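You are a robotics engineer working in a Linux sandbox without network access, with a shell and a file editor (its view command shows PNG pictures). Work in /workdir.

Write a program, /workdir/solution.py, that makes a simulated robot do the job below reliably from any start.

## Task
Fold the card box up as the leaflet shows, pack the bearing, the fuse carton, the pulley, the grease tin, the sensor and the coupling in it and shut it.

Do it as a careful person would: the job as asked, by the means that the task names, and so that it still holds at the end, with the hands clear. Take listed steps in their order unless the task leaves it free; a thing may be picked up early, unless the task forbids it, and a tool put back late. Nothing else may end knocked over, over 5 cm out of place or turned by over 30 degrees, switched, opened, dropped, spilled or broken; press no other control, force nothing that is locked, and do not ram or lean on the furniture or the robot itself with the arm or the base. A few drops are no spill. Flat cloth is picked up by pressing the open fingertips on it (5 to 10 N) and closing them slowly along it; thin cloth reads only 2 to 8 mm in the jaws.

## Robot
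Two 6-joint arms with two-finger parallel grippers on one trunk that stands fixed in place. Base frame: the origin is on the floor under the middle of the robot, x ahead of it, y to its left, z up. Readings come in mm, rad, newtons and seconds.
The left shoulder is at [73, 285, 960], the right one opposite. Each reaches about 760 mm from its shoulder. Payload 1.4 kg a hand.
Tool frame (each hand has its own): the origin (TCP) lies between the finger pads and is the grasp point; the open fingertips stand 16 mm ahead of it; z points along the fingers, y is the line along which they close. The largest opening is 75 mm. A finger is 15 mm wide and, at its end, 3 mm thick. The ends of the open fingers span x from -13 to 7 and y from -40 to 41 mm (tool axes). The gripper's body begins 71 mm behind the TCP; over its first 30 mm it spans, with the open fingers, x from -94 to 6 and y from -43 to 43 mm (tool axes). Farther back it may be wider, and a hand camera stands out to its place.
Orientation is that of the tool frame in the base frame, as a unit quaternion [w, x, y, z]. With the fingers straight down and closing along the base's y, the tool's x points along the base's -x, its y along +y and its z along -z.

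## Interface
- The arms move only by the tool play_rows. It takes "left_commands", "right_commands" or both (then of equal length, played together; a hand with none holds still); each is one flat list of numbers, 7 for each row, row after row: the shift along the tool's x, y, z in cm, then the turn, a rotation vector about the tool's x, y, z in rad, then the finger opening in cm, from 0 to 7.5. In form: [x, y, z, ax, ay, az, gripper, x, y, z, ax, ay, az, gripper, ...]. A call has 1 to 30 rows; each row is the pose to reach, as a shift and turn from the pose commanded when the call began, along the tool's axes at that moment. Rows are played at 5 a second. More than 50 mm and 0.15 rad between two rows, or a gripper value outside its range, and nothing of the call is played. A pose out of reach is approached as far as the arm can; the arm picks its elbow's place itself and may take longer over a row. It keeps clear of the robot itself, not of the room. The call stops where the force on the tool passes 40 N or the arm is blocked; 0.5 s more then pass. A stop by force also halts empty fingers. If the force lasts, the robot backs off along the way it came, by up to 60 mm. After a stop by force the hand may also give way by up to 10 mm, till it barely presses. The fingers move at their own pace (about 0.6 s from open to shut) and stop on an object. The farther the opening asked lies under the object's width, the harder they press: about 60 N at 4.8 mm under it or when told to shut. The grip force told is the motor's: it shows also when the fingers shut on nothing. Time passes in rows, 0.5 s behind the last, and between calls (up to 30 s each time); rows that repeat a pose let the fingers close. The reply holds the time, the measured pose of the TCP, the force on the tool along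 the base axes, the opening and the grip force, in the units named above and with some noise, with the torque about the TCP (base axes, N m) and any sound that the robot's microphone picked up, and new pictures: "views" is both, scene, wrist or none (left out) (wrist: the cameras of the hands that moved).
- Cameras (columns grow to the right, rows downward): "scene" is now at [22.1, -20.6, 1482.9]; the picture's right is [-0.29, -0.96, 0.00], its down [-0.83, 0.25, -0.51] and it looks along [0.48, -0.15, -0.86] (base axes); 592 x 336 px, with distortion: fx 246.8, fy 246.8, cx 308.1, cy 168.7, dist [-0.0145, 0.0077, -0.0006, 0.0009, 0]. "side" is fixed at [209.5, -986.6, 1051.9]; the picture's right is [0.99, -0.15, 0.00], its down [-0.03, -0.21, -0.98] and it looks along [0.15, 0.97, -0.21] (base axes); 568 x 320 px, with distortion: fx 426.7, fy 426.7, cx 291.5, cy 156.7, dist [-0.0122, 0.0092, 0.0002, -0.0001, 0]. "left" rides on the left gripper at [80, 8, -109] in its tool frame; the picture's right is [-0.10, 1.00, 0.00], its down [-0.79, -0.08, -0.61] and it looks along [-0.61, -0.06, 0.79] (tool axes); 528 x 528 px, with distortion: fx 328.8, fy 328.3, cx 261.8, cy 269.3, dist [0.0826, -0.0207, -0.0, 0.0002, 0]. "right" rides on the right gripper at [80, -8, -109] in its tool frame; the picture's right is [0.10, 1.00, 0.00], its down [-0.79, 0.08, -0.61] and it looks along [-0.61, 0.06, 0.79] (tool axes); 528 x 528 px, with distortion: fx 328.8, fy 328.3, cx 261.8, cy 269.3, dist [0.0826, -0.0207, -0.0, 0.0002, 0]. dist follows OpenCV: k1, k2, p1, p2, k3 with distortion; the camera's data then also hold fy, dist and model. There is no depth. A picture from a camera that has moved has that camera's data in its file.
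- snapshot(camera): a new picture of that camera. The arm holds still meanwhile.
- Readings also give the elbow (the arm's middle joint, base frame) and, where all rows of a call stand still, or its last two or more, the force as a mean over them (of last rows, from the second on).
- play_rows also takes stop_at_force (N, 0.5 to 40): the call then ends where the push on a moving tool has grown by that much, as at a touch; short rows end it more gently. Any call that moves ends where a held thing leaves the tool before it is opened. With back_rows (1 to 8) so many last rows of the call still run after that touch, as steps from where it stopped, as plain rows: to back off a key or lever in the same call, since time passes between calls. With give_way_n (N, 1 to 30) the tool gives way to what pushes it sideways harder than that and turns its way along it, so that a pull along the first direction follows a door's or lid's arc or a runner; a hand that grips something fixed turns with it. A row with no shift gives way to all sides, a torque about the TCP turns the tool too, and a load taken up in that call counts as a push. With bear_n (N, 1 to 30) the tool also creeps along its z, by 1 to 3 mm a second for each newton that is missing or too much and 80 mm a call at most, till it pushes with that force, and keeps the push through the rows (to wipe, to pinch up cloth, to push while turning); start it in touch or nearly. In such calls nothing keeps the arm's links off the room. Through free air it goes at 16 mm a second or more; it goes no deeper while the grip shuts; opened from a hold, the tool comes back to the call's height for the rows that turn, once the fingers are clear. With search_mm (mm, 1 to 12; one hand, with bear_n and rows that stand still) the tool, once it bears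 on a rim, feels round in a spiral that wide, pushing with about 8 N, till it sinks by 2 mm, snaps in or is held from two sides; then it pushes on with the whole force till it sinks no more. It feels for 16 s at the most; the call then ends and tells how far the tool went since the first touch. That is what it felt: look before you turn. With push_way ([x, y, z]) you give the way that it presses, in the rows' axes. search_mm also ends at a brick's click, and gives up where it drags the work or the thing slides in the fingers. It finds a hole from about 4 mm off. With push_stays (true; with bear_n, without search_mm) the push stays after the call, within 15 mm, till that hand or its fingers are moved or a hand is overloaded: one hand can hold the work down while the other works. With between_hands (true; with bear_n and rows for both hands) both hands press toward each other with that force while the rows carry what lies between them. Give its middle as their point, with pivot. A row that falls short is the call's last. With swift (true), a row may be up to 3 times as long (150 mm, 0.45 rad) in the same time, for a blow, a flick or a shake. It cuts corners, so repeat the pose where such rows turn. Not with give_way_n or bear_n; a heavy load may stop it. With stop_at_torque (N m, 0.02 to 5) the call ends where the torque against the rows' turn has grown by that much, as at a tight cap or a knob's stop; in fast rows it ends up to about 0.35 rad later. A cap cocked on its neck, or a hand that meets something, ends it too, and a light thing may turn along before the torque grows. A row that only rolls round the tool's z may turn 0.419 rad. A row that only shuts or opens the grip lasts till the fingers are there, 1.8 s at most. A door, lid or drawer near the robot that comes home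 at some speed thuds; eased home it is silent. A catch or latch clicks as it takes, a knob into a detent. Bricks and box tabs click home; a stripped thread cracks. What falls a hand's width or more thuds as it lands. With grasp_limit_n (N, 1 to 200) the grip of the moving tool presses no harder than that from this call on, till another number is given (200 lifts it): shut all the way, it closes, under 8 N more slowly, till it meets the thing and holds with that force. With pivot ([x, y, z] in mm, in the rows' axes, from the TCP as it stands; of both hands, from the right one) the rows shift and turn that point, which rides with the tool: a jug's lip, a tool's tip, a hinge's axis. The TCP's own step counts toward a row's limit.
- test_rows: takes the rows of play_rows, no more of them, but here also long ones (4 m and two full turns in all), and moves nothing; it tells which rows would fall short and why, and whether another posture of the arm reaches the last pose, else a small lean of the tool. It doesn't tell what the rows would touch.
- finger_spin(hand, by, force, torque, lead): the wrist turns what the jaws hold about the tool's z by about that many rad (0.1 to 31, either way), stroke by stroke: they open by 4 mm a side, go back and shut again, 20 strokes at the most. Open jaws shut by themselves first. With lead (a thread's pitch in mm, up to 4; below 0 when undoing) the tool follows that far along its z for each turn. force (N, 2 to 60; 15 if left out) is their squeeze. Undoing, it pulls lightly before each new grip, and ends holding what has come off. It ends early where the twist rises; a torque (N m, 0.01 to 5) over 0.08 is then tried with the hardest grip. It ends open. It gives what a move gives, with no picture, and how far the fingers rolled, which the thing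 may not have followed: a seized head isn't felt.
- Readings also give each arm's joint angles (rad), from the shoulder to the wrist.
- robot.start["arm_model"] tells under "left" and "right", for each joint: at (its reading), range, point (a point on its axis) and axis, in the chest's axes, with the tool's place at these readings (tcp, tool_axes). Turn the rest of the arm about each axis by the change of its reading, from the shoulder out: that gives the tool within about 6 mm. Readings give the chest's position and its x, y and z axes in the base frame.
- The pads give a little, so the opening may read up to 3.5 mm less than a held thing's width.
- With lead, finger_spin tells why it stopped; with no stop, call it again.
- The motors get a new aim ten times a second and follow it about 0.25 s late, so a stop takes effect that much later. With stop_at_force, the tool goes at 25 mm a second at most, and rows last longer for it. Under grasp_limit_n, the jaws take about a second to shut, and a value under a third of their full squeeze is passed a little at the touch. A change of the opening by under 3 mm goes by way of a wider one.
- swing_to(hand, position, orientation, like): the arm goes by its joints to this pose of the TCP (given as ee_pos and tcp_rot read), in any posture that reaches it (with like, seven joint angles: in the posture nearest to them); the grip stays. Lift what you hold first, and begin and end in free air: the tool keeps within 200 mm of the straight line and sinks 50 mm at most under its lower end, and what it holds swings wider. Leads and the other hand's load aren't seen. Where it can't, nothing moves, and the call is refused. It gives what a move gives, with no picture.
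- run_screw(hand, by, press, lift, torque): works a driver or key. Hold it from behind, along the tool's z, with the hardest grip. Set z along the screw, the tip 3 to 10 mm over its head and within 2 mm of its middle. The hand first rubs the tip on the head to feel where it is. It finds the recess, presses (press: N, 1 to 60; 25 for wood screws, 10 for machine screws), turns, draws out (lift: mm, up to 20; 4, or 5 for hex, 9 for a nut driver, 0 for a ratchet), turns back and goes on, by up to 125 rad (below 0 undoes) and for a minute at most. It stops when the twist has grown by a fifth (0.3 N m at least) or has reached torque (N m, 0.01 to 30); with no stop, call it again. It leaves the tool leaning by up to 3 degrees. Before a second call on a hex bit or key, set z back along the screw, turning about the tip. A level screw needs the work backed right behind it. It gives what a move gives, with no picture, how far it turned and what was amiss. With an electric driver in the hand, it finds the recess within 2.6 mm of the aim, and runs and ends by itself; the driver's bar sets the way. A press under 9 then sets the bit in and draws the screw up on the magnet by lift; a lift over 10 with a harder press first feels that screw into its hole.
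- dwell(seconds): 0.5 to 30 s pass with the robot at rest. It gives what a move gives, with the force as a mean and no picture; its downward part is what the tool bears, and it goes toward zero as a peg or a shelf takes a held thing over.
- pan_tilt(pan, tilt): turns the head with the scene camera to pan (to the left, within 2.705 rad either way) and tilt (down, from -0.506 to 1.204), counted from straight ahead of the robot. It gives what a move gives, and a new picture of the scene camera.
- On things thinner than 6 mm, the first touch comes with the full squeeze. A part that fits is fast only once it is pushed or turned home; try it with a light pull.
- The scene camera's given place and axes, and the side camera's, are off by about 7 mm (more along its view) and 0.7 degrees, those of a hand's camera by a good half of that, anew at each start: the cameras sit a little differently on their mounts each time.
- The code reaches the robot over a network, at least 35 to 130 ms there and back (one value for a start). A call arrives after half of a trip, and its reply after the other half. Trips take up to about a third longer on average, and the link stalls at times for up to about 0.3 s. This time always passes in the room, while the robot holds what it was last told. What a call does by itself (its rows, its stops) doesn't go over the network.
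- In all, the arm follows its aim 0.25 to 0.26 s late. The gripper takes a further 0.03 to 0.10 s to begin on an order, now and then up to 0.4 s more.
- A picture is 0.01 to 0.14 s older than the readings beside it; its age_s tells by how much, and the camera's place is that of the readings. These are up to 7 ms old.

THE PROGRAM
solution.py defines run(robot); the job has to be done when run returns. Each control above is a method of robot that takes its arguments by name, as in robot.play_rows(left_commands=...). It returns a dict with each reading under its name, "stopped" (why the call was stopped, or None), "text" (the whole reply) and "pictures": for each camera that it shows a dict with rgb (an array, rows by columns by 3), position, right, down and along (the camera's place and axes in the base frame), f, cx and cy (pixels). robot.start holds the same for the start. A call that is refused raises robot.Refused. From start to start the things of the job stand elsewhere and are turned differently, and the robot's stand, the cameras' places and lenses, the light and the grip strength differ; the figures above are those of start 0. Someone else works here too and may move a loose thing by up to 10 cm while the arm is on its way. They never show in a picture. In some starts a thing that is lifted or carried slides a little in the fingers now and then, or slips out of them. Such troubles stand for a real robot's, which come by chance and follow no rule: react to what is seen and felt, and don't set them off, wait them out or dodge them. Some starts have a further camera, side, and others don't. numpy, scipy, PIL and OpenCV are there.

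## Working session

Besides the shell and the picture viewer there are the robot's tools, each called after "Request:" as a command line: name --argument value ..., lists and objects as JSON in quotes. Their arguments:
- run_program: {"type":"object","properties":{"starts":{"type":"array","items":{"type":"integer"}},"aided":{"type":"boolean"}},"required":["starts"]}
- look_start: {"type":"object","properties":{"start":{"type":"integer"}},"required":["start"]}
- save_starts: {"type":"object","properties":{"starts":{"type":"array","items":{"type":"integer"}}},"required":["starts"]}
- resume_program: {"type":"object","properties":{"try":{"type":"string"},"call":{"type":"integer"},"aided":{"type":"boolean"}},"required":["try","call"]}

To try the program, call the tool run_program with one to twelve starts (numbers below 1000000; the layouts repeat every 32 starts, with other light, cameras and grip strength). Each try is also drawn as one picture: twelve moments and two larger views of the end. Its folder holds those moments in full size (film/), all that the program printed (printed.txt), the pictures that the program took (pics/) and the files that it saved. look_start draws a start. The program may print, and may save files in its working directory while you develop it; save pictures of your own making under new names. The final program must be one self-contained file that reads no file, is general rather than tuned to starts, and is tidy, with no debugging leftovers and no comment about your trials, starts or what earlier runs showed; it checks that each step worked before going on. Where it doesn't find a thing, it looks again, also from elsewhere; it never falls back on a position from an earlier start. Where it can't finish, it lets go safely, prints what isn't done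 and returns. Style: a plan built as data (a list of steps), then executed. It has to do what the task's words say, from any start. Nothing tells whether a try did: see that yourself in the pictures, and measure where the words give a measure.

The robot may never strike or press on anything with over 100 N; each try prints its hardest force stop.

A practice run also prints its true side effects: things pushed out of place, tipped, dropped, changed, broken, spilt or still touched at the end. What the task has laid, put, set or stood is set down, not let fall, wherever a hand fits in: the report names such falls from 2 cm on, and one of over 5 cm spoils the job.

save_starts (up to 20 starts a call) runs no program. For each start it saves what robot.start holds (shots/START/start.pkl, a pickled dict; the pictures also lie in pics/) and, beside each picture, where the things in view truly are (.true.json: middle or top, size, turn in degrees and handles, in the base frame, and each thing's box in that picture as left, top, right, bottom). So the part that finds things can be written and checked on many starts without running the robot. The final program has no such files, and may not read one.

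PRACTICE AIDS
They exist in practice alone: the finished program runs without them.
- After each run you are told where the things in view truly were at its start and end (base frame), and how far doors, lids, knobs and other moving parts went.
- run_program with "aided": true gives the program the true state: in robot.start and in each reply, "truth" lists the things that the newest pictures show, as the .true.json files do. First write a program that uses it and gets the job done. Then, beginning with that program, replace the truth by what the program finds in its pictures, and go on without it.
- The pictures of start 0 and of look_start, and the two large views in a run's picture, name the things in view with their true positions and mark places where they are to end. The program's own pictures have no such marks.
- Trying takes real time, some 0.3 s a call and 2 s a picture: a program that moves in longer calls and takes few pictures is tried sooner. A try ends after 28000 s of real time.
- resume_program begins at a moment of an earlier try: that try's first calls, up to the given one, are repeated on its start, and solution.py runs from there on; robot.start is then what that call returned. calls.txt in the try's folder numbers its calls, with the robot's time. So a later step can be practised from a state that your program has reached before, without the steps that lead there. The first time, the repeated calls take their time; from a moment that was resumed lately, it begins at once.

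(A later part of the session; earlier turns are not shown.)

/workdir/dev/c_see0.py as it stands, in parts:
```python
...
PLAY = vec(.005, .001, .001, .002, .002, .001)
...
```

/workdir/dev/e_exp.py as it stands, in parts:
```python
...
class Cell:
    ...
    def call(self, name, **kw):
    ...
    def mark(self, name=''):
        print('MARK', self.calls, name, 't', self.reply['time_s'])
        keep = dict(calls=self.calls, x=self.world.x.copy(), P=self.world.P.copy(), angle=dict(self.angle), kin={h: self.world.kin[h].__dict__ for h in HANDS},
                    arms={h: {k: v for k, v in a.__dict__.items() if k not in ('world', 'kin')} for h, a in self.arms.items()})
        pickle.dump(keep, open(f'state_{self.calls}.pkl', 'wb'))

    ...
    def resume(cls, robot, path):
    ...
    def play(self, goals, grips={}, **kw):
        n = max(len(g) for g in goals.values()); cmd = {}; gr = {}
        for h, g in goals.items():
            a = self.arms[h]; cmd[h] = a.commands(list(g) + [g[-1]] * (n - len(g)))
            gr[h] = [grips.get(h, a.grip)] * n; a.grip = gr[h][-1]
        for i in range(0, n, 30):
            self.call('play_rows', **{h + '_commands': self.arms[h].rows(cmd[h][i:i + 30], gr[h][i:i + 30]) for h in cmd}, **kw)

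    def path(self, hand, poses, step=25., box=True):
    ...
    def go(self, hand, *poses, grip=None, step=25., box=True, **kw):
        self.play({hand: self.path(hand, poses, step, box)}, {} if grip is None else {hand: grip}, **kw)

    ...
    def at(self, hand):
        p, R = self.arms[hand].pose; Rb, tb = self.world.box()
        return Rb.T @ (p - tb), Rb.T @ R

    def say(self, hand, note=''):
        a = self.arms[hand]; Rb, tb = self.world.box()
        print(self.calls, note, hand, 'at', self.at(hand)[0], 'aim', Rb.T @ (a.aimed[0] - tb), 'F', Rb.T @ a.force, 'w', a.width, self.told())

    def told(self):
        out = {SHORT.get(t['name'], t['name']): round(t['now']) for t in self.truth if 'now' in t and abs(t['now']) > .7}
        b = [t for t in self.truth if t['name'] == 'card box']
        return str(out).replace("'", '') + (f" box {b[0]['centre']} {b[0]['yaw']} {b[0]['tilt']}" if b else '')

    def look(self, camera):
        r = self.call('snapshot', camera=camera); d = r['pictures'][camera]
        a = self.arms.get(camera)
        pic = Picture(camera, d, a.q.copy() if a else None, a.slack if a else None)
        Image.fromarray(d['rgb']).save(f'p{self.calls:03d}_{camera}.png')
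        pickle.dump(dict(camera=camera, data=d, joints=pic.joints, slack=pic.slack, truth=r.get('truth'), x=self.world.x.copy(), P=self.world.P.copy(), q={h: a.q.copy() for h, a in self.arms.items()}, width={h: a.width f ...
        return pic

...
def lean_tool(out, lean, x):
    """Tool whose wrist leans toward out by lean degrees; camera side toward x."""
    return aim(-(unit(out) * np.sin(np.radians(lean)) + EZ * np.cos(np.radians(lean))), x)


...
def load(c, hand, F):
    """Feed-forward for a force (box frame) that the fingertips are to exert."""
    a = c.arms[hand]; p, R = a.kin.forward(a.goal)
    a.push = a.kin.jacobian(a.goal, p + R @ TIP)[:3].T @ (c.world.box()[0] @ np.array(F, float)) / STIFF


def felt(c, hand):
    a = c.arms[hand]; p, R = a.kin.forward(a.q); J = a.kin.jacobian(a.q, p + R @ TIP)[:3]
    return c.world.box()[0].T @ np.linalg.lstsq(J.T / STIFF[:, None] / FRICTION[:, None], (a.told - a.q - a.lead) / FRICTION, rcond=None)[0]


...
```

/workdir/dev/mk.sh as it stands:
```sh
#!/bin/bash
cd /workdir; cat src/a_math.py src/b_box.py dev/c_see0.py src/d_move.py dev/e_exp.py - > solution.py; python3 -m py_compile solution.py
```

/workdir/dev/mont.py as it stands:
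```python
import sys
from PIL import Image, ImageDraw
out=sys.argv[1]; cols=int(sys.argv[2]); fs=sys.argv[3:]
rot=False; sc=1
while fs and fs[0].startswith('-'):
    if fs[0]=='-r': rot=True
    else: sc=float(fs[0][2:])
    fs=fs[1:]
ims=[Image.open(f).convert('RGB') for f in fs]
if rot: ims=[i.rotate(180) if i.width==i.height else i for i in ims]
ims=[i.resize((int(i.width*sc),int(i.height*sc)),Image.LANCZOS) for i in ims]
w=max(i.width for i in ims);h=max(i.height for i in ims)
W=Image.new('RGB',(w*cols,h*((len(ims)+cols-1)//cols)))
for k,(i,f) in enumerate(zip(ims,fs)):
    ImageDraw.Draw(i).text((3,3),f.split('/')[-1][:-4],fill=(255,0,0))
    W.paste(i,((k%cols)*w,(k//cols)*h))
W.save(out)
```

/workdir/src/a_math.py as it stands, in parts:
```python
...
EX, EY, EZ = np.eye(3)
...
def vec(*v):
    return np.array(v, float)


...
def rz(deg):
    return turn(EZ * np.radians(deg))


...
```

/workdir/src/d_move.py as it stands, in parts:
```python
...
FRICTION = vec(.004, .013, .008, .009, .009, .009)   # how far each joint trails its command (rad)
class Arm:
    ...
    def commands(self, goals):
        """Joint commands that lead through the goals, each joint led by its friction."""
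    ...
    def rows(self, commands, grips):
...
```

Request:
resume_program --try "006_start30" --call 25 --aided true

```text
start 30: the program ran to its end; ended at 92 s after 27 calls; force stops 0; side effects: spares is still touched; picture: runs/007_start30/film.png
truly, at the start (base frame, mm): card box middle [422.0, 59.0, 741.0], turned -92.0 degrees; bearing middle [550.0, -186.0, 752.0], turned 177.0 degrees; card box inside top [424.0, 59.0, 743.0], turned -92.0 degrees; fuse carton middle [461.0, -174.0, 753.0], turned 168.0 degrees; pulley middle [539.0, -265.0, 754.0], turned 172.0 degrees; grease tin middle [450.0, -253.0, 753.0], turned -176.0 degrees; sensor middle [524.0, -344.0, 753.0], turned 175.0 degrees; coupling middle [439.0, -332.0, 755.0], turned 172.0 degrees; card box inner wall middle [265.0, 65.0, 741.0], turned to 0.0 degrees (shut 90.0, open 0.0); card box wall top middle [293.0, 64.0, 741.0], turned to -0.0 degrees (shut 90.0, open 0.0); card box front wall middle [321.0, 63.0, 741.0], turned to -0.0 degrees (shut 90.0, open 0.0); card box right front ear middle [316.0, -53.0, 741.0], turned to -0.0 degrees (shut 90.0, open 0.0); card box right side middle [418.0, -57.0, 741.0], turned to 0.0 degrees (shut 90.0, open 0.0); card box left front ear middle [323.0, 179.0, 741.0], turned to -0.0 degrees (shut 90.0, open 0.0); spares tray middle [495.0, -259.0, 746.0], turned 172.0 degrees; card box left side middle [426.0, 176.0, 741.0], turned to 0.0 degrees (shut 90.0, open 0.0)
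truly, at the end (base frame, mm): card box middle [422.0, 59.0, 741.0], turned -92.0 degrees; bearing middle [550.0, -186.0, 752.0], turned 177.0 degrees; card box inside top [423.0, 59.0, 743.0], turned -92.0 degrees; fuse carton middle [461.0, -174.0, 753.0], turned 168.0 degrees; pulley middle [539.0, -265.0, 754.0], turned 172.0 degrees; grease tin middle [450.0, -253.0, 753.0], turned -176.0 degrees; coupling middle [439.0, -332.0, 755.0], turned 172.0 degrees; card box left side middle [426.0, 175.0, 741.0], turned to 0.0 degrees (shut 90.0, open 0.0); card box right side middle [418.0, -57.0, 741.0], turned to 0.0 degrees (shut 90.0, open 0.0); card box back wall middle [523.0, 56.0, 741.0], turned to 0.0 degrees (shut 90.0, open 0.0); card box front wall middle [320.0, 63.0, 741.0], turned to 0.0 degrees (shut 90.0, open 0.0); card box left front ear middle [323.0, 179.0, 742.0], turned to -0.0 degrees (shut 90.0, open 0.0); card box left back ear middle [526.0, 172.0, 742.0], turned to 0.0 degrees (shut 90.0, open 0.0); card box right back ear middle [519.0, -60.0, 741.0], turned to 0.0 degrees (shut 90.0, open 0.0); card box right front ear middle [315.0, -53.0, 742.0], turned to 0.0 degrees (shut 90.0, open 0.0); card box wall top middle [293.0, 64.0, 742.0], turned to -0.0 degrees (shut 90.0, open 0.0)
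truly, parts that move: card box inner wall turns from 90 (shut) to 0 (open) degrees: 0 at the start, 0 to 0 on the way, -0 at the end; card box wall top turns from 90 (shut) to 0 (open) degrees: -0 at the start, -0 to -0 on the way, -0 at the end; card box front wall turns from 90 (shut) to 0 (open) degrees: -0 at the start, -0 to -0 on the way, 0 at the end; card box right front ear turns from 90 (shut) to 0 (open) degrees: -0 at the start, -0 to -0 on the way, 0 at the end; card box right side turns from 90 (shut) to 0 (open) degrees: 0 at the start, 0 to 0 on the way, 0 at the end; card box left front ear turns from 90 (shut) to 0 (open) degrees: -0 at the start, -0 to -0 on the way, -0 at the end; card box left side turns from 90 (shut) to 0 (open) degrees: 0 at the start, 0 to 0 on the way, 0 at the end; card box back wall turns from 90 (shut) to 0 (open) degrees: -0 at the start, -0 to -0 on the way, 0 at the end
31 hold right at [32.1 -4.2  1.7] aim [35. -0.  4.] F [-2.9  2.5 13.5] w 74.9 {} box [422.0, 59.0, 741.0] -92.0 0
  felt [  0.5   0.  -10.8]
33  left at [-149.8   -1.2    6.6] aim [-150.    0.    6.] F [-0.7 -0.9  1.2] w 0.0 {} box [422.0, 59.0, 741.0] -92.0 0
MARK 34  t 75.7
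35  left at [-149.4   -4.7    0. ] aim [-150.    0.    0.] F [-1.2  0.   2.9] w 0.0 {} box [422.0, 59.0, 741.0] -92.0 0
36  left at [-144.1   -2.6    0. ] aim [-140.    0.   -0.] F [-3.   2.8  0.8] w 0.0 {} box [422.0, 59.0, 741.0] -92.0 0
38  left at [-140.8   -2.4   -0.1] aim [-140.    0.   -0.] F [-4.4  1.8  0.7] w 0.0 {} box [422.0, 59.0, 741.0] -92.0 0
40 5 left at [-136.8   -4.6    7.8] aim [-140.3    0.     5.8] F [ 0.2 -0.6 -0.2] w 0.0 {} box [422.0, 59.0, 741.0] -92.0 0
  felt [ 1.4  0.4 -0.3]
41 10 left at [-127.8   -5.3   13. ] aim [-139.8    0.    10. ] F [-1.3  1.3 -2. ] w 0.0 {} box [422.0, 59.0, 741.0] -92.0 0
  felt [-0.2  0.4  0.9]
43 20 left at [-126.5   -4.2   19.6] aim [-137.5    0.    18.3] F [-0.6  0.9 -1.6] w 0.0 {} box [422.0, 59.0, 741.0] -92.0 0
  felt [-0.1  0.2  0.5]
44 30 left at [-122.3   -3.7   27.7] aim [-133.9    0.    26. ] F [-1.1  4.2 -2.1] w 0.0 {} box [422.0, 59.0, 741.0] -92.0 0
  felt [-0.2  0.2  0.2]
46 45 left at [-116.2   -5.    34.4] aim [-126.1    0.    36.1] F [-0.6  2.5 -1.6] w 0.0 {} box [422.0, 59.0, 741.0] -92.0 0
  felt [-0.1  0.1 -0.4]
47 60 left at [-108.    -6.2   41. ] aim [-116.    -0.    43.9] F [-0.9  1.7 -1.4] w 0.0 {} box [422.0, 59.0, 741.0] -92.0 0
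  felt [ 0.   0.  -1.2]
49 75 left at [-99.2  -5.5  42.5] aim [-104.2    0.    48.8] F [-0.2  2.  -1.6] w 0.0 {} box [422.0, 59.0, 741.0] -92.0 0
  felt [-0.2  0.1 -0.5]
50 90 left at [-92.1  -4.6  42. ] aim [-91.5  -0.   50.5] F [-0.9  1.8 -0.6] w 0.0 {} box [422.0, 59.0, 741.0] -92.0 0
  felt [ 0.3 -0.  -0.7]
MARK 52  t 91.8
```

```bash
cd /workdir/runs/; d=$(ls | tail -1); echo $d; tail -2 $d/calls.txt; python3 ../dev/mont.py /tmp/a.png 4 -r -s0.8 $d/p*.png
```

```text
007_start30
51 91.9 s snapshot
52 92.2 s snapshot
```

View /tmp/a.png

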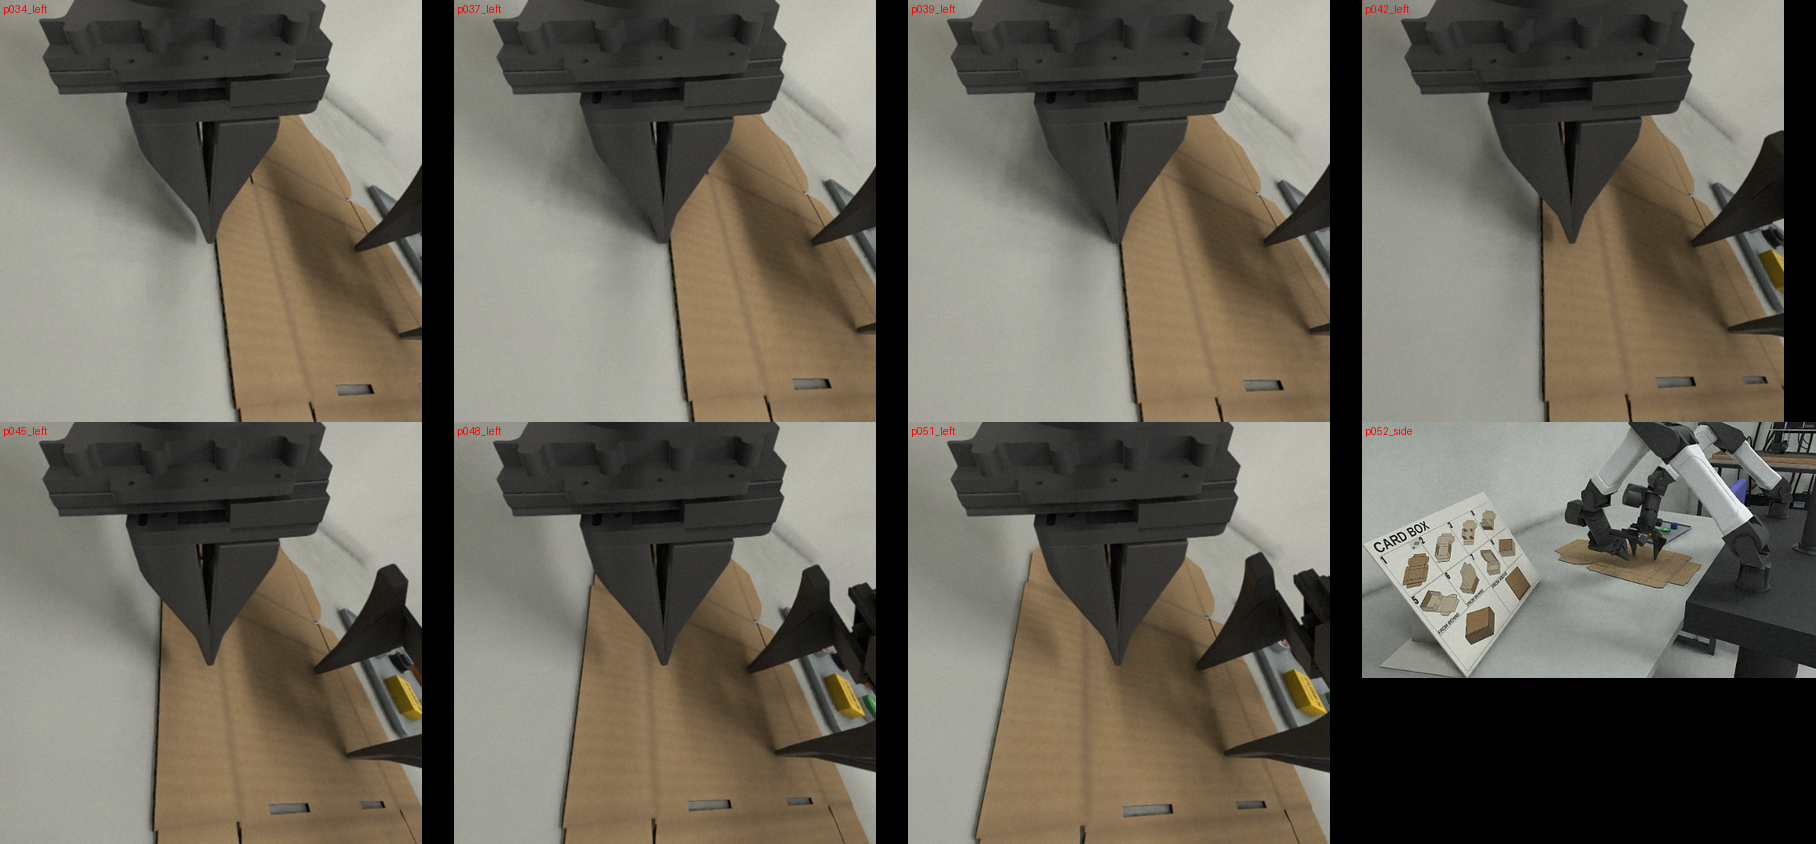

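```bash
cd /workdir && dev/mk.sh <<'EOF'
def run(robot):
    c = Cell.resume(robot, '/workdir/runs/007_start30/state_34.pkl'); h = 'left'
    for lean, grip, F in ((8, 60, 4), (20, 60, 4), (40, 40, 4), (55, 30, 4), (5, 0, 4)):
        print('== lean', lean, 'grip', grip)
        R = lean_tool(-EX, lean, -EY); o = R[:, 1] * np.sign(R[0, 1]) * grip / 2
        load(c, h, (0, 0, 0)); c.go(h, (c.at(h)[0] + 15 * EZ, c.at(h)[1]), (vec(-150, 0, 30) + o, R), grip=grip); c.go(h, (vec(-148, 0, 5) + o, R), step=10)
        load(c, h, (0, 0, -1.5)); c.go(h, (vec(-148, 0, 0) + o, R), step=3); print(c.at(h)[0] - o)
        c.go(h, (vec(-140, 0, 0) + o, R), step=3); print(c.at(h)[0] - o)
        load(c, h, (F, 0, -1)); c.go(h, (vec(-140, 0, 0) + o, R)); print(c.at(h)[0] - o, felt(c, h), c.told())
        for th in (1, 3, 6, 10, 15, 22):
            t = np.radians(th); d = vec(-np.cos(t), 0, np.sin(t)); n = vec(np.sin(t), 0, np.cos(t))
            load(c, h, -F * d + 1. * n); c.go(h, (vec(-91.5, 0, 0) + 49 * d + o, R), step=3); print(th, c.at(h)[0] - o, felt(c, h), c.told())
        c.look(h)
        if 'side_l' in c.told(): c.mark(); break
EOF
```

```text
(no output)
```

Request:
resume_program --try "007_start30" --call 34 --aided true

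```text
start 30: the program ran to its end; ended at 87 s after 12 calls; force stops 0; side effects: spares is still touched; picture: runs/008_start30/film.png
truly, at the start (base frame, mm): card box middle [422.0, 59.0, 741.0], turned -92.0 degrees; bearing middle [550.0, -186.0, 752.0], turned 177.0 degrees; card box inside top [424.0, 59.0, 743.0], turned -92.0 degrees; fuse carton middle [461.0, -174.0, 753.0], turned 168.0 degrees; pulley middle [539.0, -265.0, 754.0], turned 172.0 degrees; grease tin middle [450.0, -253.0, 753.0], turned -176.0 degrees; sensor middle [524.0, -344.0, 753.0], turned 175.0 degrees; coupling middle [439.0, -332.0, 755.0], turned 172.0 degrees; card box inner wall middle [265.0, 65.0, 741.0], turned to 0.0 degrees (shut 90.0, open 0.0); card box wall top middle [293.0, 64.0, 741.0], turned to -0.0 degrees (shut 90.0, open 0.0); card box front wall middle [321.0, 63.0, 741.0], turned to -0.0 degrees (shut 90.0, open 0.0); card box right front ear middle [316.0, -53.0, 741.0], turned to -0.0 degrees (shut 90.0, open 0.0); card box right side middle [418.0, -57.0, 741.0], turned to 0.0 degrees (shut 90.0, open 0.0); card box left front ear middle [323.0, 179.0, 741.0], turned to -0.0 degrees (shut 90.0, open 0.0); spares tray middle [495.0, -259.0, 746.0], turned 172.0 degrees; card box left side middle [426.0, 176.0, 741.0], turned to 0.0 degrees (shut 90.0, open 0.0)
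truly, at the end (base frame, mm): card box middle [422.0, 59.0, 741.0], turned -92.0 degrees; card box inside top [423.0, 59.0, 743.0], turned -92.0 degrees; fuse carton middle [461.0, -174.0, 753.0], turned 168.0 degrees; grease tin middle [450.0, -253.0, 753.0], turned -176.0 degrees; coupling middle [439.0, -332.0, 755.0], turned 172.0 degrees; card box left side middle [426.0, 175.0, 742.0], turned to 1.1 degrees (shut 90.0, open 0.0); card box right side middle [418.0, -57.0, 741.0], turned to 0.0 degrees (shut 90.0, open 0.0); card box left back ear middle [526.0, 172.0, 742.0], turned to 0.0 degrees (shut 90.0, open 0.0); card box back wall middle [523.0, 56.0, 741.0], turned to 0.0 degrees (shut 90.0, open 0.0); card box front wall middle [320.0, 63.0, 741.0], turned to 0.0 degrees (shut 90.0, open 0.0); card box left front ear middle [323.0, 179.0, 742.0], turned to -0.0 degrees (shut 90.0, open 0.0); card box right back ear middle [519.0, -60.0, 741.0], turned to 0.0 degrees (shut 90.0, open 0.0); card box right front ear middle [315.0, -53.0, 742.0], turned to 0.0 degrees (shut 90.0, open 0.0); card box wall top middle [293.0, 64.0, 742.0], turned to -0.0 degrees (shut 90.0, open 0.0); card box inner wall middle [265.0, 64.0, 742.0], turned to -0.0 degrees (shut 90.0, open 0.0); card box lid middle [619.0, 53.0, 742.0], turned to -0.0 degrees (shut 90.0, open 0.0)
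truly, parts that move: card box inner wall turns from 90 (shut) to 0 (open) degrees: 0 at the start, 0 to 0 on the way, -0 at the end; card box wall top turns from 90 (shut) to 0 (open) degrees: -0 at the start, -0 to -0 on the way, -0 at the end; card box front wall turns from 90 (shut) to 0 (open) degrees: -0 at the start, -0 to -0 on the way, 0 at the end; card box right front ear turns from 90 (shut) to 0 (open) degrees: -0 at the start, -0 to -0 on the way, 0 at the end; card box right side turns from 90 (shut) to 0 (open) degrees: 0 at the start, 0 to 0 on the way, 0 at the end; card box left front ear turns from 90 (shut) to 0 (open) degrees: -0 at the start, -0 to -0 on the way, -0 at the end; card box left side turns from 90 (shut) to 0 (open) degrees: 0 at the start, 0 to 3.5 on the way, 1.1 at the end; card box back wall turns from 90 (shut) to 0 (open) degrees: -0 at the start, -0 to -0 on the way, 0 at the end
== lean 8 grip 60
[-148.7   -0.2    0.7]
[-144.    -1.1    0.1]
[-138.4   -1.4    1. ] [ 3.7  0.2 -1.5] {} box [422.0, 59.0, 741.0] -92.0 0
1 [-138.1   -1.6    1.2] [3.  0.5 2. ] {} box [422.0, 59.0, 741.0] -92.0 0
3 [-138.8   -1.5    1.3] [3.1 0.4 2.2] {} box [422.0, 59.0, 741.0] -92.0 0
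6 [-138.4   -1.4    2.6] [3.4 0.1 1.7] {side_l: 2} box [422.0, 59.0, 741.0] -92.0 0
10 [-138.2   -1.2    4.4] [ 3.4 -0.   2. ] {side_l: 4} box [422.0, 59.0, 741.0] -92.0 0
15 [-120.2   -0.7   14. ] [0.6 0.3 1.3] {side_l: 1} box [422.0, 59.0, 741.0] -92.0 0
22 [-119.9   -1.    16.5] [0.5 0.1 1.6] {side_l: 1} box [422.0, 59.0, 741.0] -92.0 0
MARK 46  t 87.1
```

```bash
cd /workdir/runs/; d=$(ls | tail -1); echo $d; tail -2 $d/calls.txt; python3 ../dev/mont.py /tmp/a.png 5 -r -s0.7 $d/p*.png
```

```text
008_start30
45 87.1 s play_rows
46 87.2 s snapshot
```

```bash
cd /workdir && dev/mk.sh <<'EOF'
def run(robot):
    c = Cell.resume(robot, '/workdir/runs/007_start30/state_34.pkl'); h = 'left'
    def both(p, R, Fl, step=3):
        load(c, h, Fl); load(c, 'right', (-.7 * Fl[0], 0, -13)); c.play({h: c.path(h, [(p, R)], step), 'right': [c.arms['right'].goal]})
    for lean, grip, F in ((55, 40, 4), (40, 40, 4), (22, 50, 4), (55, 40, 8), (40, 40, 8), (22, 50, 8), (8, 60, 8)):
        print('== lean', lean, 'grip', grip, 'F', F)
        R = lean_tool(-EX, lean, -EY); o = R[:, 1] * np.sign(R[0, 1]) * grip / 2
        both(c.at(h)[0] + 15 * EZ, c.at(h)[1], (0, 0, 0), 20); c.go(h, (vec(-152, 0, 30) + o, R), grip=grip); c.go(h, (vec(-150, 0, 6) + o, R), step=10)
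        both(vec(-148, 0, 0) + o, R, (0, 0, -1.5)); print(c.at(h)[0] - o)
        both(vec(-140, 0, 0) + o, R, (1, 0, -1.5)); print(c.at(h)[0] - o)
        both(vec(-140, 0, 0) + o, R, (F, 0, -1)); print(c.at(h)[0] - o, felt(c, h), c.told())
        for th in (1, 4, 8, 13, 20):
            t = np.radians(th); d = vec(-np.cos(t), 0, np.sin(t)); n = vec(np.sin(t), 0, np.cos(t))
            both(vec(-91.5, 0, 0) + 49 * d + o, R, -F * d + 1. * n); print(th, c.at(h)[0] - o, felt(c, h), c.told())
        if max([t['now'] for t in c.truth if 'now' in t]) > 6: c.look(h); c.mark(); break
EOF
```

```text
(no output)
```

Request:
resume_program --try "007_start30" --call 34 --aided true

```text
start 30: the program crashed; ended at 121 s after 45 calls; force stops 0; side effects: spares is still touched; picture: runs/009_start30/film.png
truly, at the start (base frame, mm): card box middle [422.0, 59.0, 741.0], turned -92.0 degrees; bearing middle [550.0, -186.0, 752.0], turned 177.0 degrees; card box inside top [424.0, 59.0, 743.0], turned -92.0 degrees; fuse carton middle [461.0, -174.0, 753.0], turned 168.0 degrees; pulley middle [539.0, -265.0, 754.0], turned 172.0 degrees; grease tin middle [450.0, -253.0, 753.0], turned -176.0 degrees; sensor middle [524.0, -344.0, 753.0], turned 175.0 degrees; coupling middle [439.0, -332.0, 755.0], turned 172.0 degrees; card box inner wall middle [265.0, 65.0, 741.0], turned to 0.0 degrees (shut 90.0, open 0.0); card box wall top middle [293.0, 64.0, 741.0], turned to -0.0 degrees (shut 90.0, open 0.0); card box front wall middle [321.0, 63.0, 741.0], turned to -0.0 degrees (shut 90.0, open 0.0); card box right front ear middle [316.0, -53.0, 741.0], turned to -0.0 degrees (shut 90.0, open 0.0); card box right side middle [418.0, -57.0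, 741.0], turned to 0.0 degrees (shut 90.0, open 0.0); card box left front ear middle [323.0, 179.0, 741.0], turned to -0.0 degrees (shut 90.0, open 0.0); spares tray middle [495.0, -259.0, 746.0], turned 172.0 degrees; card box left side middle [426.0, 176.0, 741.0], turned to 0.0 degrees (shut 90.0, open 0.0)
truly, at the end (base frame, mm): card box middle [392.0, 104.0, 741.0], turned -93.0 degrees; card box inside top [394.0, 104.0, 743.0], turned -93.0 degrees; fuse carton middle [461.0, -174.0, 753.0], turned 168.0 degrees; pulley middle [539.0, -265.0, 754.0], turned 172.0 degrees; grease tin middle [450.0, -253.0, 753.0], turned -176.0 degrees; coupling middle [439.0, -332.0, 755.0], turned 172.0 degrees; card box left side middle [398.0, 220.0, 742.0], turned to 0.2 degrees (shut 90.0, open 0.0); card box right side middle [386.0, -12.0, 742.0], turned to 0.4 degrees (shut 90.0, open 0.0); card box left back ear middle [499.0, 215.0, 742.0], turned to 0.4 degrees (shut 90.0, open 0.0); card box front wall middle [291.0, 109.0, 742.0], turned to 0.1 degrees (shut 90.0, open 0.0); card box back wall middle [493.0, 99.0, 741.0], turned to 0.0 degrees (shut 90.0, open 0.0); card box wall top middle [263.0, 111.0, 742.0], turned to 0.0 degrees (shut 90.0, open 0.0); card box right front ear middle [284.0, -7.0, 742.0], turned to 0.0 degrees (shut 90.0, open 0.0); card box right back ear middle [487.0, -17.0, 742.0], turned to 0.5 degrees (shut 90.0, open 0.0); card box left front ear middle [296.0, 225.0, 742.0], turned to 0.2 degrees (shut 90.0, open 0.0); card box inner wall middle [236.0, 112.0, 742.0], turned to 0.0 degrees (shut 90.0, open 0.0)
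truly, parts that move: card box inner wall turns from 90 (shut) to 0 (open) degrees: 0 at the start, 0 to 0 on the way, 0 at the end; card box wall top turns from 90 (shut) to 0 (open) degrees: -0 at the start, -0 to -0 on the way, 0 at the end; card box front wall turns from 90 (shut) to 0 (open) degrees: -0 at the start, -0 to 0.1 on the way, 0.1 at the end; card box right front ear turns from 90 (shut) to 0 (open) degrees: -0 at the start, -0 to -0 on the way, 0 at the end; card box right side turns from 90 (shut) to 0 (open) degrees: 0 at the start, 0 to 0.4 on the way, 0.4 at the end; card box left front ear turns from 90 (shut) to 0 (open) degrees: -0 at the start, -0 to 0.2 on the way, 0.2 at the end; card box left side turns from 90 (shut) to 0 (open) degrees: 0 at the start, 0 to 0.5 on the way, 0.2 at the end; card box left back ear turns from 90 (shut) to 0 (open) degrees: 0 at the start, 0 to 0.4 on the way, 0.4 at the end
4
[-151.    -2.9    0.3]
[-149.4   -3.    -0.2]
[-145.3   -1.9    0.2] [ 5.2  0.3 -2. ] {} box [415.0, 66.0, 741.0] -92.0 0
1 [-145.8   -2.2    0.5] [4.  0.5 1.9] {} box [415.0, 66.0, 741.0] -92.0 0
4 [-145.6   -1.7    0.8] [4.3 0.2 1.6] {} box [415.0, 66.0, 741.0] -92.0 0
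8 [-124.    -5.2    7.9] [0.1 0.5 3.2] {} box [415.0, 67.0, 741.0] -92.0 0
13 [-122.7   -3.2   11.8] [0.1 0.3 2.7] {} box [410.0, 73.0, 741.0] -92.0 0
20 [-123.3   -1.9   17.8] [0.7 0.3 0.9] {} box [410.0, 74.0, 741.0] -92.0 0
== lean 55 grip 40 F 8
[-148.4   -0.4    3.9]
[-139.4    0.8    4.8]
[-115.3   -5.9   13.6] [-0.5 -0.1  0.1] {} box [397.0, 95.0, 741.0] -93.0 0
1 [-115.1   -7.    18.8] [-0.2  0.5  0.3] {} box [395.0, 99.0, 741.0] -93.0 0
4 [-115.2   -8.    20.3] [ 0.1  0.5 -0.3] {} box [394.0, 100.0, 741.0] -93.0 0
8 [-115.    -9.5   19.6] [ 0.2  0.  -0.7] {} box [394.0, 101.0, 741.0] -93.0 0
13 [-112.8  -11.7   21.9] [-0.4  0.3 -0.9] {} box [393.0, 103.0, 741.0] -93.0 0
20 [-114.1  -10.1   24.4] [ 0.   0.2 -1.2] {} box [392.0, 104.0, 741.0] -93.0 0
== lean 40 grip 40 F 8
Traceback (most recent call last):
  File "solution.py", line 610, in run
    both(c.at(h)[0] + 15 * EZ, c.at(h)[1], (0, 0, 0), 20); c.go(h, (vec(-152, 0, 30) + o, R), grip=grip); c.go(h, (vec(-150, 0, 6) + o, R), step=10)
    ~~~~^^^^^^^^^^^^^^^^^^^^^^^^^^^^^^^^^^^^^^^^^^^^^^^^^
  File "solution.py", line 606, in both
    load(c, h, Fl); load(c, 'right', (-.7 * Fl[0], 0, -13)); c.play({h: c.path(h, [(p, R)], step), 'right': [c.arms['right'].goal]})
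                                                             ~~~~~~^^^^^^^^^^^^^^^^^^^^^^^^^^^^^^^^^^^^^^^^^^^^^^^^^^^^^^^^^^^^^^^^^
  File "solution.py", line 502, in play
    self.call('play_rows', **{h + '_commands': self.arms[h].rows(cmd[h][i:i + 30], gr[h][i:i + 30]) for h in cmd}, **kw)
    ~~~~~~~~~^^^^^^^^^^^^^^^^^^^^^^^^^^^^^^^^^^^^^^^^^^^^^^^^^^^^^^^^^^^^^^^^^^^^^^^^^^^^^^^^^^^^^^^^^^^^^^^^^^^^^^^^^^^
  File "solution.py", line 471, in call
    r = getattr(self.robot, name)(**kw); self.calls += 1
Refused: row 1 steps farther than a row can; nothing moved
```

```bash
cd /workdir/runs/; d=$(ls | tail -1); echo $d; tail -2 $d/calls.txt; head -30 $d/printed.txt
```

```text
009_start30
77 120.3 s play_rows
78 121.3 s play_rows
== lean 55 grip 40 F 4
[-149.    -1.2    1.2]
[-145.6    0.5    0.8]
[-138.6   -1.6    2.1] [ 3.7  0.1 -1.1] {} box [422.0, 59.0, 741.0] -92.0 0
1 [-138.1   -2.7    3.6] [1.9 0.4 1.5] {} box [422.0, 59.0, 741.0] -92.0 0
4 [-130.9   -5.    10.3] [0.8 0.4 0.1] {} box [422.0, 59.0, 741.0] -92.0 0
8 [-126.3   -7.7   12.8] [-0.   0.3  0.1] {} box [422.0, 59.0, 741.0] -92.0 0
13 [-125.6   -6.6   15.4] [-0.2  0.  -0. ] {} box [422.0, 59.0, 741.0] -92.0 0
20 [-122.5   -7.8   20.6] [-0.6  0.1 -0.1] {} box [422.0, 59.0, 741.0] -92.0 0
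== lean 40 grip 40 F 4
[-150.1   -0.2    0.7]
[-140.6    0.5    0.6]
[-138.9   -0.2    1.4] [ 3.6  0.1 -0.8] {} box [421.0, 59.0, 741.0] -92.0 0
1 [-136.    -2.     6.2] [ 2.3  0.2 -0.1] {} box [421.0, 59.0, 741.0] -92.0 0
4 [-129.5   -3.     9.7] [0.9 0.  0.4] {} box [420.0, 62.0, 741.0] -92.0 0
8 [-124.    -6.1   11.5] [-0.2  0.3  0.9] {} box [417.0, 64.0, 741.0] -92.0 0
13 [-124.7   -6.5   14.3] [0.4 0.4 0. ] {} box [417.0, 64.0, 741.0] -92.0 0
20 [-123.8   -3.8   20.4] [ 0.5 -0.  -0.5] {} box [417.0, 65.0, 741.0] -92.0 0
== lean 22 grip 50 F 4
[-151.    -2.9    0.3]
[-149.4   -3.    -0.2]
[-145.3   -1.9    0.2] [ 5.2  0.3 -2. ] {} box [415.0, 66.0, 741.0] -92.0 0
1 [-145.8   -2.2    0.5] [4.  0.5 1.9] {} box [415.0, 66.0, 741.0] -92.0 0
4 [-145.6   -1.7    0.8] [4.3 0.2 1.6] {} box [415.0, 66.0, 741.0] -92.0 0
8 [-124.    -5.2    7.9] [0.1 0.5 3.2] {} box [415.0, 67.0, 741.0] -92.0 0
13 [-122.7   -3.2   11.8] [0.1 0.3 2.7] {} box [410.0, 73.0, 741.0] -92.0 0
20 [-123.3   -1.9   17.8] [0.7 0.3 0.9] {} box [410.0, 74.0, 741.0] -92.0 0
== lean 55 grip 40 F 8
[-148.4   -0.4    3.9]
[-139.4    0.8    4.8]
```

```bash
cd /workdir && cat >> dev/e_exp.py <<'EOF'


def press(c, hand, F, n=1, move=None):
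    """Ramp the feed-forward force to F over n rows."""
    a = c.arms[hand]; old = a.push.copy(); load(c, hand, F); new = a.push.copy()
    goals = move or [a.goal - PLAY * a.lead / FRICTION]
    n = max(n, len(goals), int(np.ceil(np.abs(new - old).max() / .06))); goals = goals + [goals[-1]] * (n - len(goals)); cmd = []
    for i, g in enumerate(goals):
        a.push = old + (new - old) * (i + 1) / n; cmd += a.commands([g])
    c.call('play_rows', **{hand + '_commands': a.rows(cmd, [a.grip] * n)})
EOF
dev/mk.sh <<'EOF'
def run(robot):
    c = Cell.resume(robot, '/workdir/runs/007_start30/state_34.pkl'); h = 'left'
    press(c, 'right', (0, 0, -22), 3); c.say('right')
    def both(p, R, Fl, step=3): press(c, h, Fl, 1, c.path(h, [(p, R)], step))
    for lean, grip, F in ((4, 60, 7), (-3, 60, 7), (12, 60, 7)):
        print('== lean', lean, 'grip', grip, 'F', F)
        R = lean_tool(-EX, lean, -EY); o = R[:, 1] * np.sign(R[0, 1]) * grip / 2
        if lean < 0: R = lean_tool(-EX, 3, -EY) @ rz(0); grip = 0; o = 3 * -EX
        both(c.at(h)[0] + 15 * EZ, c.at(h)[1], (0, 0, 0), 20); c.go(h, (vec(-152, 0, 30) + o, R), grip=grip); c.go(h, (vec(-150, 0, 6) + o, R), step=10)
        both(vec(-148, 0, 0) + o, R, (0, 0, -1.5)); print(c.at(h)[0] - o)
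        both(vec(-140, 0, 0) + o, R, (1, 0, -1.5)); print(c.at(h)[0] - o)
        both(vec(-140, 0, 0) + o, R, (F, 0, -1)); print(c.at(h)[0] - o, felt(c, h), c.told())
        for th in (1, 4, 8, 12, 16, 22, 30):
            t = np.radians(th); d = vec(-np.cos(t), 0, np.sin(t)); n = vec(np.sin(t), 0, np.cos(t))
            both(vec(-91.5, 0, 0) + 49 * d + o, R, -F * d + 1. * n); print(th, c.at(h)[0] - o, felt(c, h), c.told())
            if c.at(h)[0][0] - o[0] > -128 and th < 30: break
        if max([t['now'] for t in c.truth if 'now' in t]) > 10: c.look(h); c.mark(); break
EOF
```

```text
(no output)
```

Request:
resume_program --try "007_start30" --call 34 --aided true

```text
start 30: the program ran to its end; ended at 91 s after 15 calls; force stops 0; side effects: spares is still touched; spares left side is still touched; picture: runs/010_start30/film.png
truly, at the start (base frame, mm): card box middle [422.0, 59.0, 741.0], turned -92.0 degrees; bearing middle [550.0, -186.0, 752.0], turned 177.0 degrees; card box inside top [424.0, 59.0, 743.0], turned -92.0 degrees; fuse carton middle [461.0, -174.0, 753.0], turned 168.0 degrees; pulley middle [539.0, -265.0, 754.0], turned 172.0 degrees; grease tin middle [450.0, -253.0, 753.0], turned -176.0 degrees; sensor middle [524.0, -344.0, 753.0], turned 175.0 degrees; coupling middle [439.0, -332.0, 755.0], turned 172.0 degrees; card box inner wall middle [265.0, 65.0, 741.0], turned to 0.0 degrees (shut 90.0, open 0.0); card box wall top middle [293.0, 64.0, 741.0], turned to -0.0 degrees (shut 90.0, open 0.0); card box front wall middle [321.0, 63.0, 741.0], turned to -0.0 degrees (shut 90.0, open 0.0); card box right front ear middle [316.0, -53.0, 741.0], turned to -0.0 degrees (shut 90.0, open 0.0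); card box right side middle [418.0, -57.0, 741.0], turned to 0.0 degrees (shut 90.0, open 0.0); card box left front ear middle [323.0, 179.0, 741.0], turned to -0.0 degrees (shut 90.0, open 0.0); spares tray middle [495.0, -259.0, 746.0], turned 172.0 degrees; card box left side middle [426.0, 176.0, 741.0], turned to 0.0 degrees (shut 90.0, open 0.0)
truly, at the end (base frame, mm): card box middle [422.0, 59.0, 741.0], turned -92.0 degrees; card box inside top [423.0, 59.0, 743.0], turned -92.0 degrees; fuse carton middle [461.0, -174.0, 753.0], turned 168.0 degrees; grease tin middle [450.0, -253.0, 753.0], turned -176.0 degrees; coupling middle [439.0, -332.0, 755.0], turned 172.0 degrees; card box left side middle [426.0, 175.0, 746.0], turned to 11.2 degrees (shut 90.0, open 0.0); card box right side middle [418.0, -57.0, 741.0], turned to 0.0 degrees (shut 90.0, open 0.0); card box left back ear middle [526.0, 171.0, 746.0], turned to 0.0 degrees (shut 90.0, open 0.0); card box left front ear middle [323.0, 178.0, 746.0], turned to -0.0 degrees (shut 90.0, open 0.0); card box back wall middle [523.0, 56.0, 741.0], turned to 0.0 degrees (shut 90.0, open 0.0); card box front wall middle [320.0, 62.0, 742.0], turned to 0.0 degrees (shut 90.0, open 0.0); card box right back ear middle [518.0, -60.0, 741.0], turned to 0.0 degrees (shut 90.0, open 0.0); card box right front ear middle [315.0, -53.0, 742.0], turned to 0.0 degrees (shut 90.0, open 0.0); card box wall top middle [293.0, 63.0, 742.0], turned to -0.0 degrees (shut 90.0, open 0.0); card box inner wall middle [265.0, 64.0, 742.0], turned to -0.0 degrees (shut 90.0, open 0.0); card box left lid wing middle [625.0, 158.0, 742.0], turned to -0.0 degrees (shut 90.0, open 0.0)
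truly, parts that move: card box inner wall turns from 90 (shut) to 0 (open) degrees: 0 at the start, 0 to 0 on the way, -0 at the end; card box wall top turns from 90 (shut) to 0 (open) degrees: -0 at the start, -0 to -0 on the way, -0 at the end; card box front wall turns from 90 (shut) to 0 (open) degrees: -0 at the start, -0 to -0 on the way, 0 at the end; card box right front ear turns from 90 (shut) to 0 (open) degrees: -0 at the start, -0 to -0 on the way, 0 at the end; card box right side turns from 90 (shut) to 0 (open) degrees: 0 at the start, 0 to 0 on the way, 0 at the end; card box left front ear turns from 90 (shut) to 0 (open) degrees: -0 at the start, -0 to -0 on the way, -0 at the end; card box left side turns from 90 (shut) to 0 (open) degrees: 0 at the start, 0 to 11.2 on the way, 11.2 at the end; card box left back ear turns from 90 (shut) to 0 (open) degrees: 0 at the start, 0 to 0 on the way, 0 at the end
35  right at [33.8 -9.9 -3.4] aim [35. -0.  4.] F [-1.2  1.5 21.2] w 74.9 {} box [422.0, 59.0, 741.0] -92.0 0
== lean 4 grip 60 F 7
[-148.4    0.1    0.5]
[-139.7   -2.5    0. ]
[-137.6   -2.2    0.7] [ 6.6  0.3 -1.4] {} box [422.0, 59.0, 741.0] -92.0 0
1 [-138.4   -1.8    0.8] [6.  0.5 1.3] {} box [422.0, 59.0, 741.0] -92.0 0
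4 [-138.    -1.8    1.1] [6.1 0.3 1.8] {} box [422.0, 59.0, 741.0] -92.0 0
8 [-137.3   -2.     3.1] [6.3 0.  1.4] {side_l: 2} box [422.0, 59.0, 741.0] -92.0 0
12 [-137.4   -1.8    5.3] [ 6.3 -0.   1.5] {side_l: 5} box [422.0, 59.0, 741.0] -92.0 0
16 [-137.3   -2.2    6.4] [ 6.3 -0.   1.2] {side_l: 7} box [422.0, 59.0, 741.0] -92.0 0
22 [-137.    -2.1    8.4] [ 6.2 -0.2  1.8] {side_l: 8} box [422.0, 59.0, 741.0] -92.0 0
30 [-136.5   -2.2   10.3] [ 6.2 -0.3  3.6] {side_l: 11} box [422.0, 59.0, 741.0] -92.0 0
MARK 49  t 90.9
```

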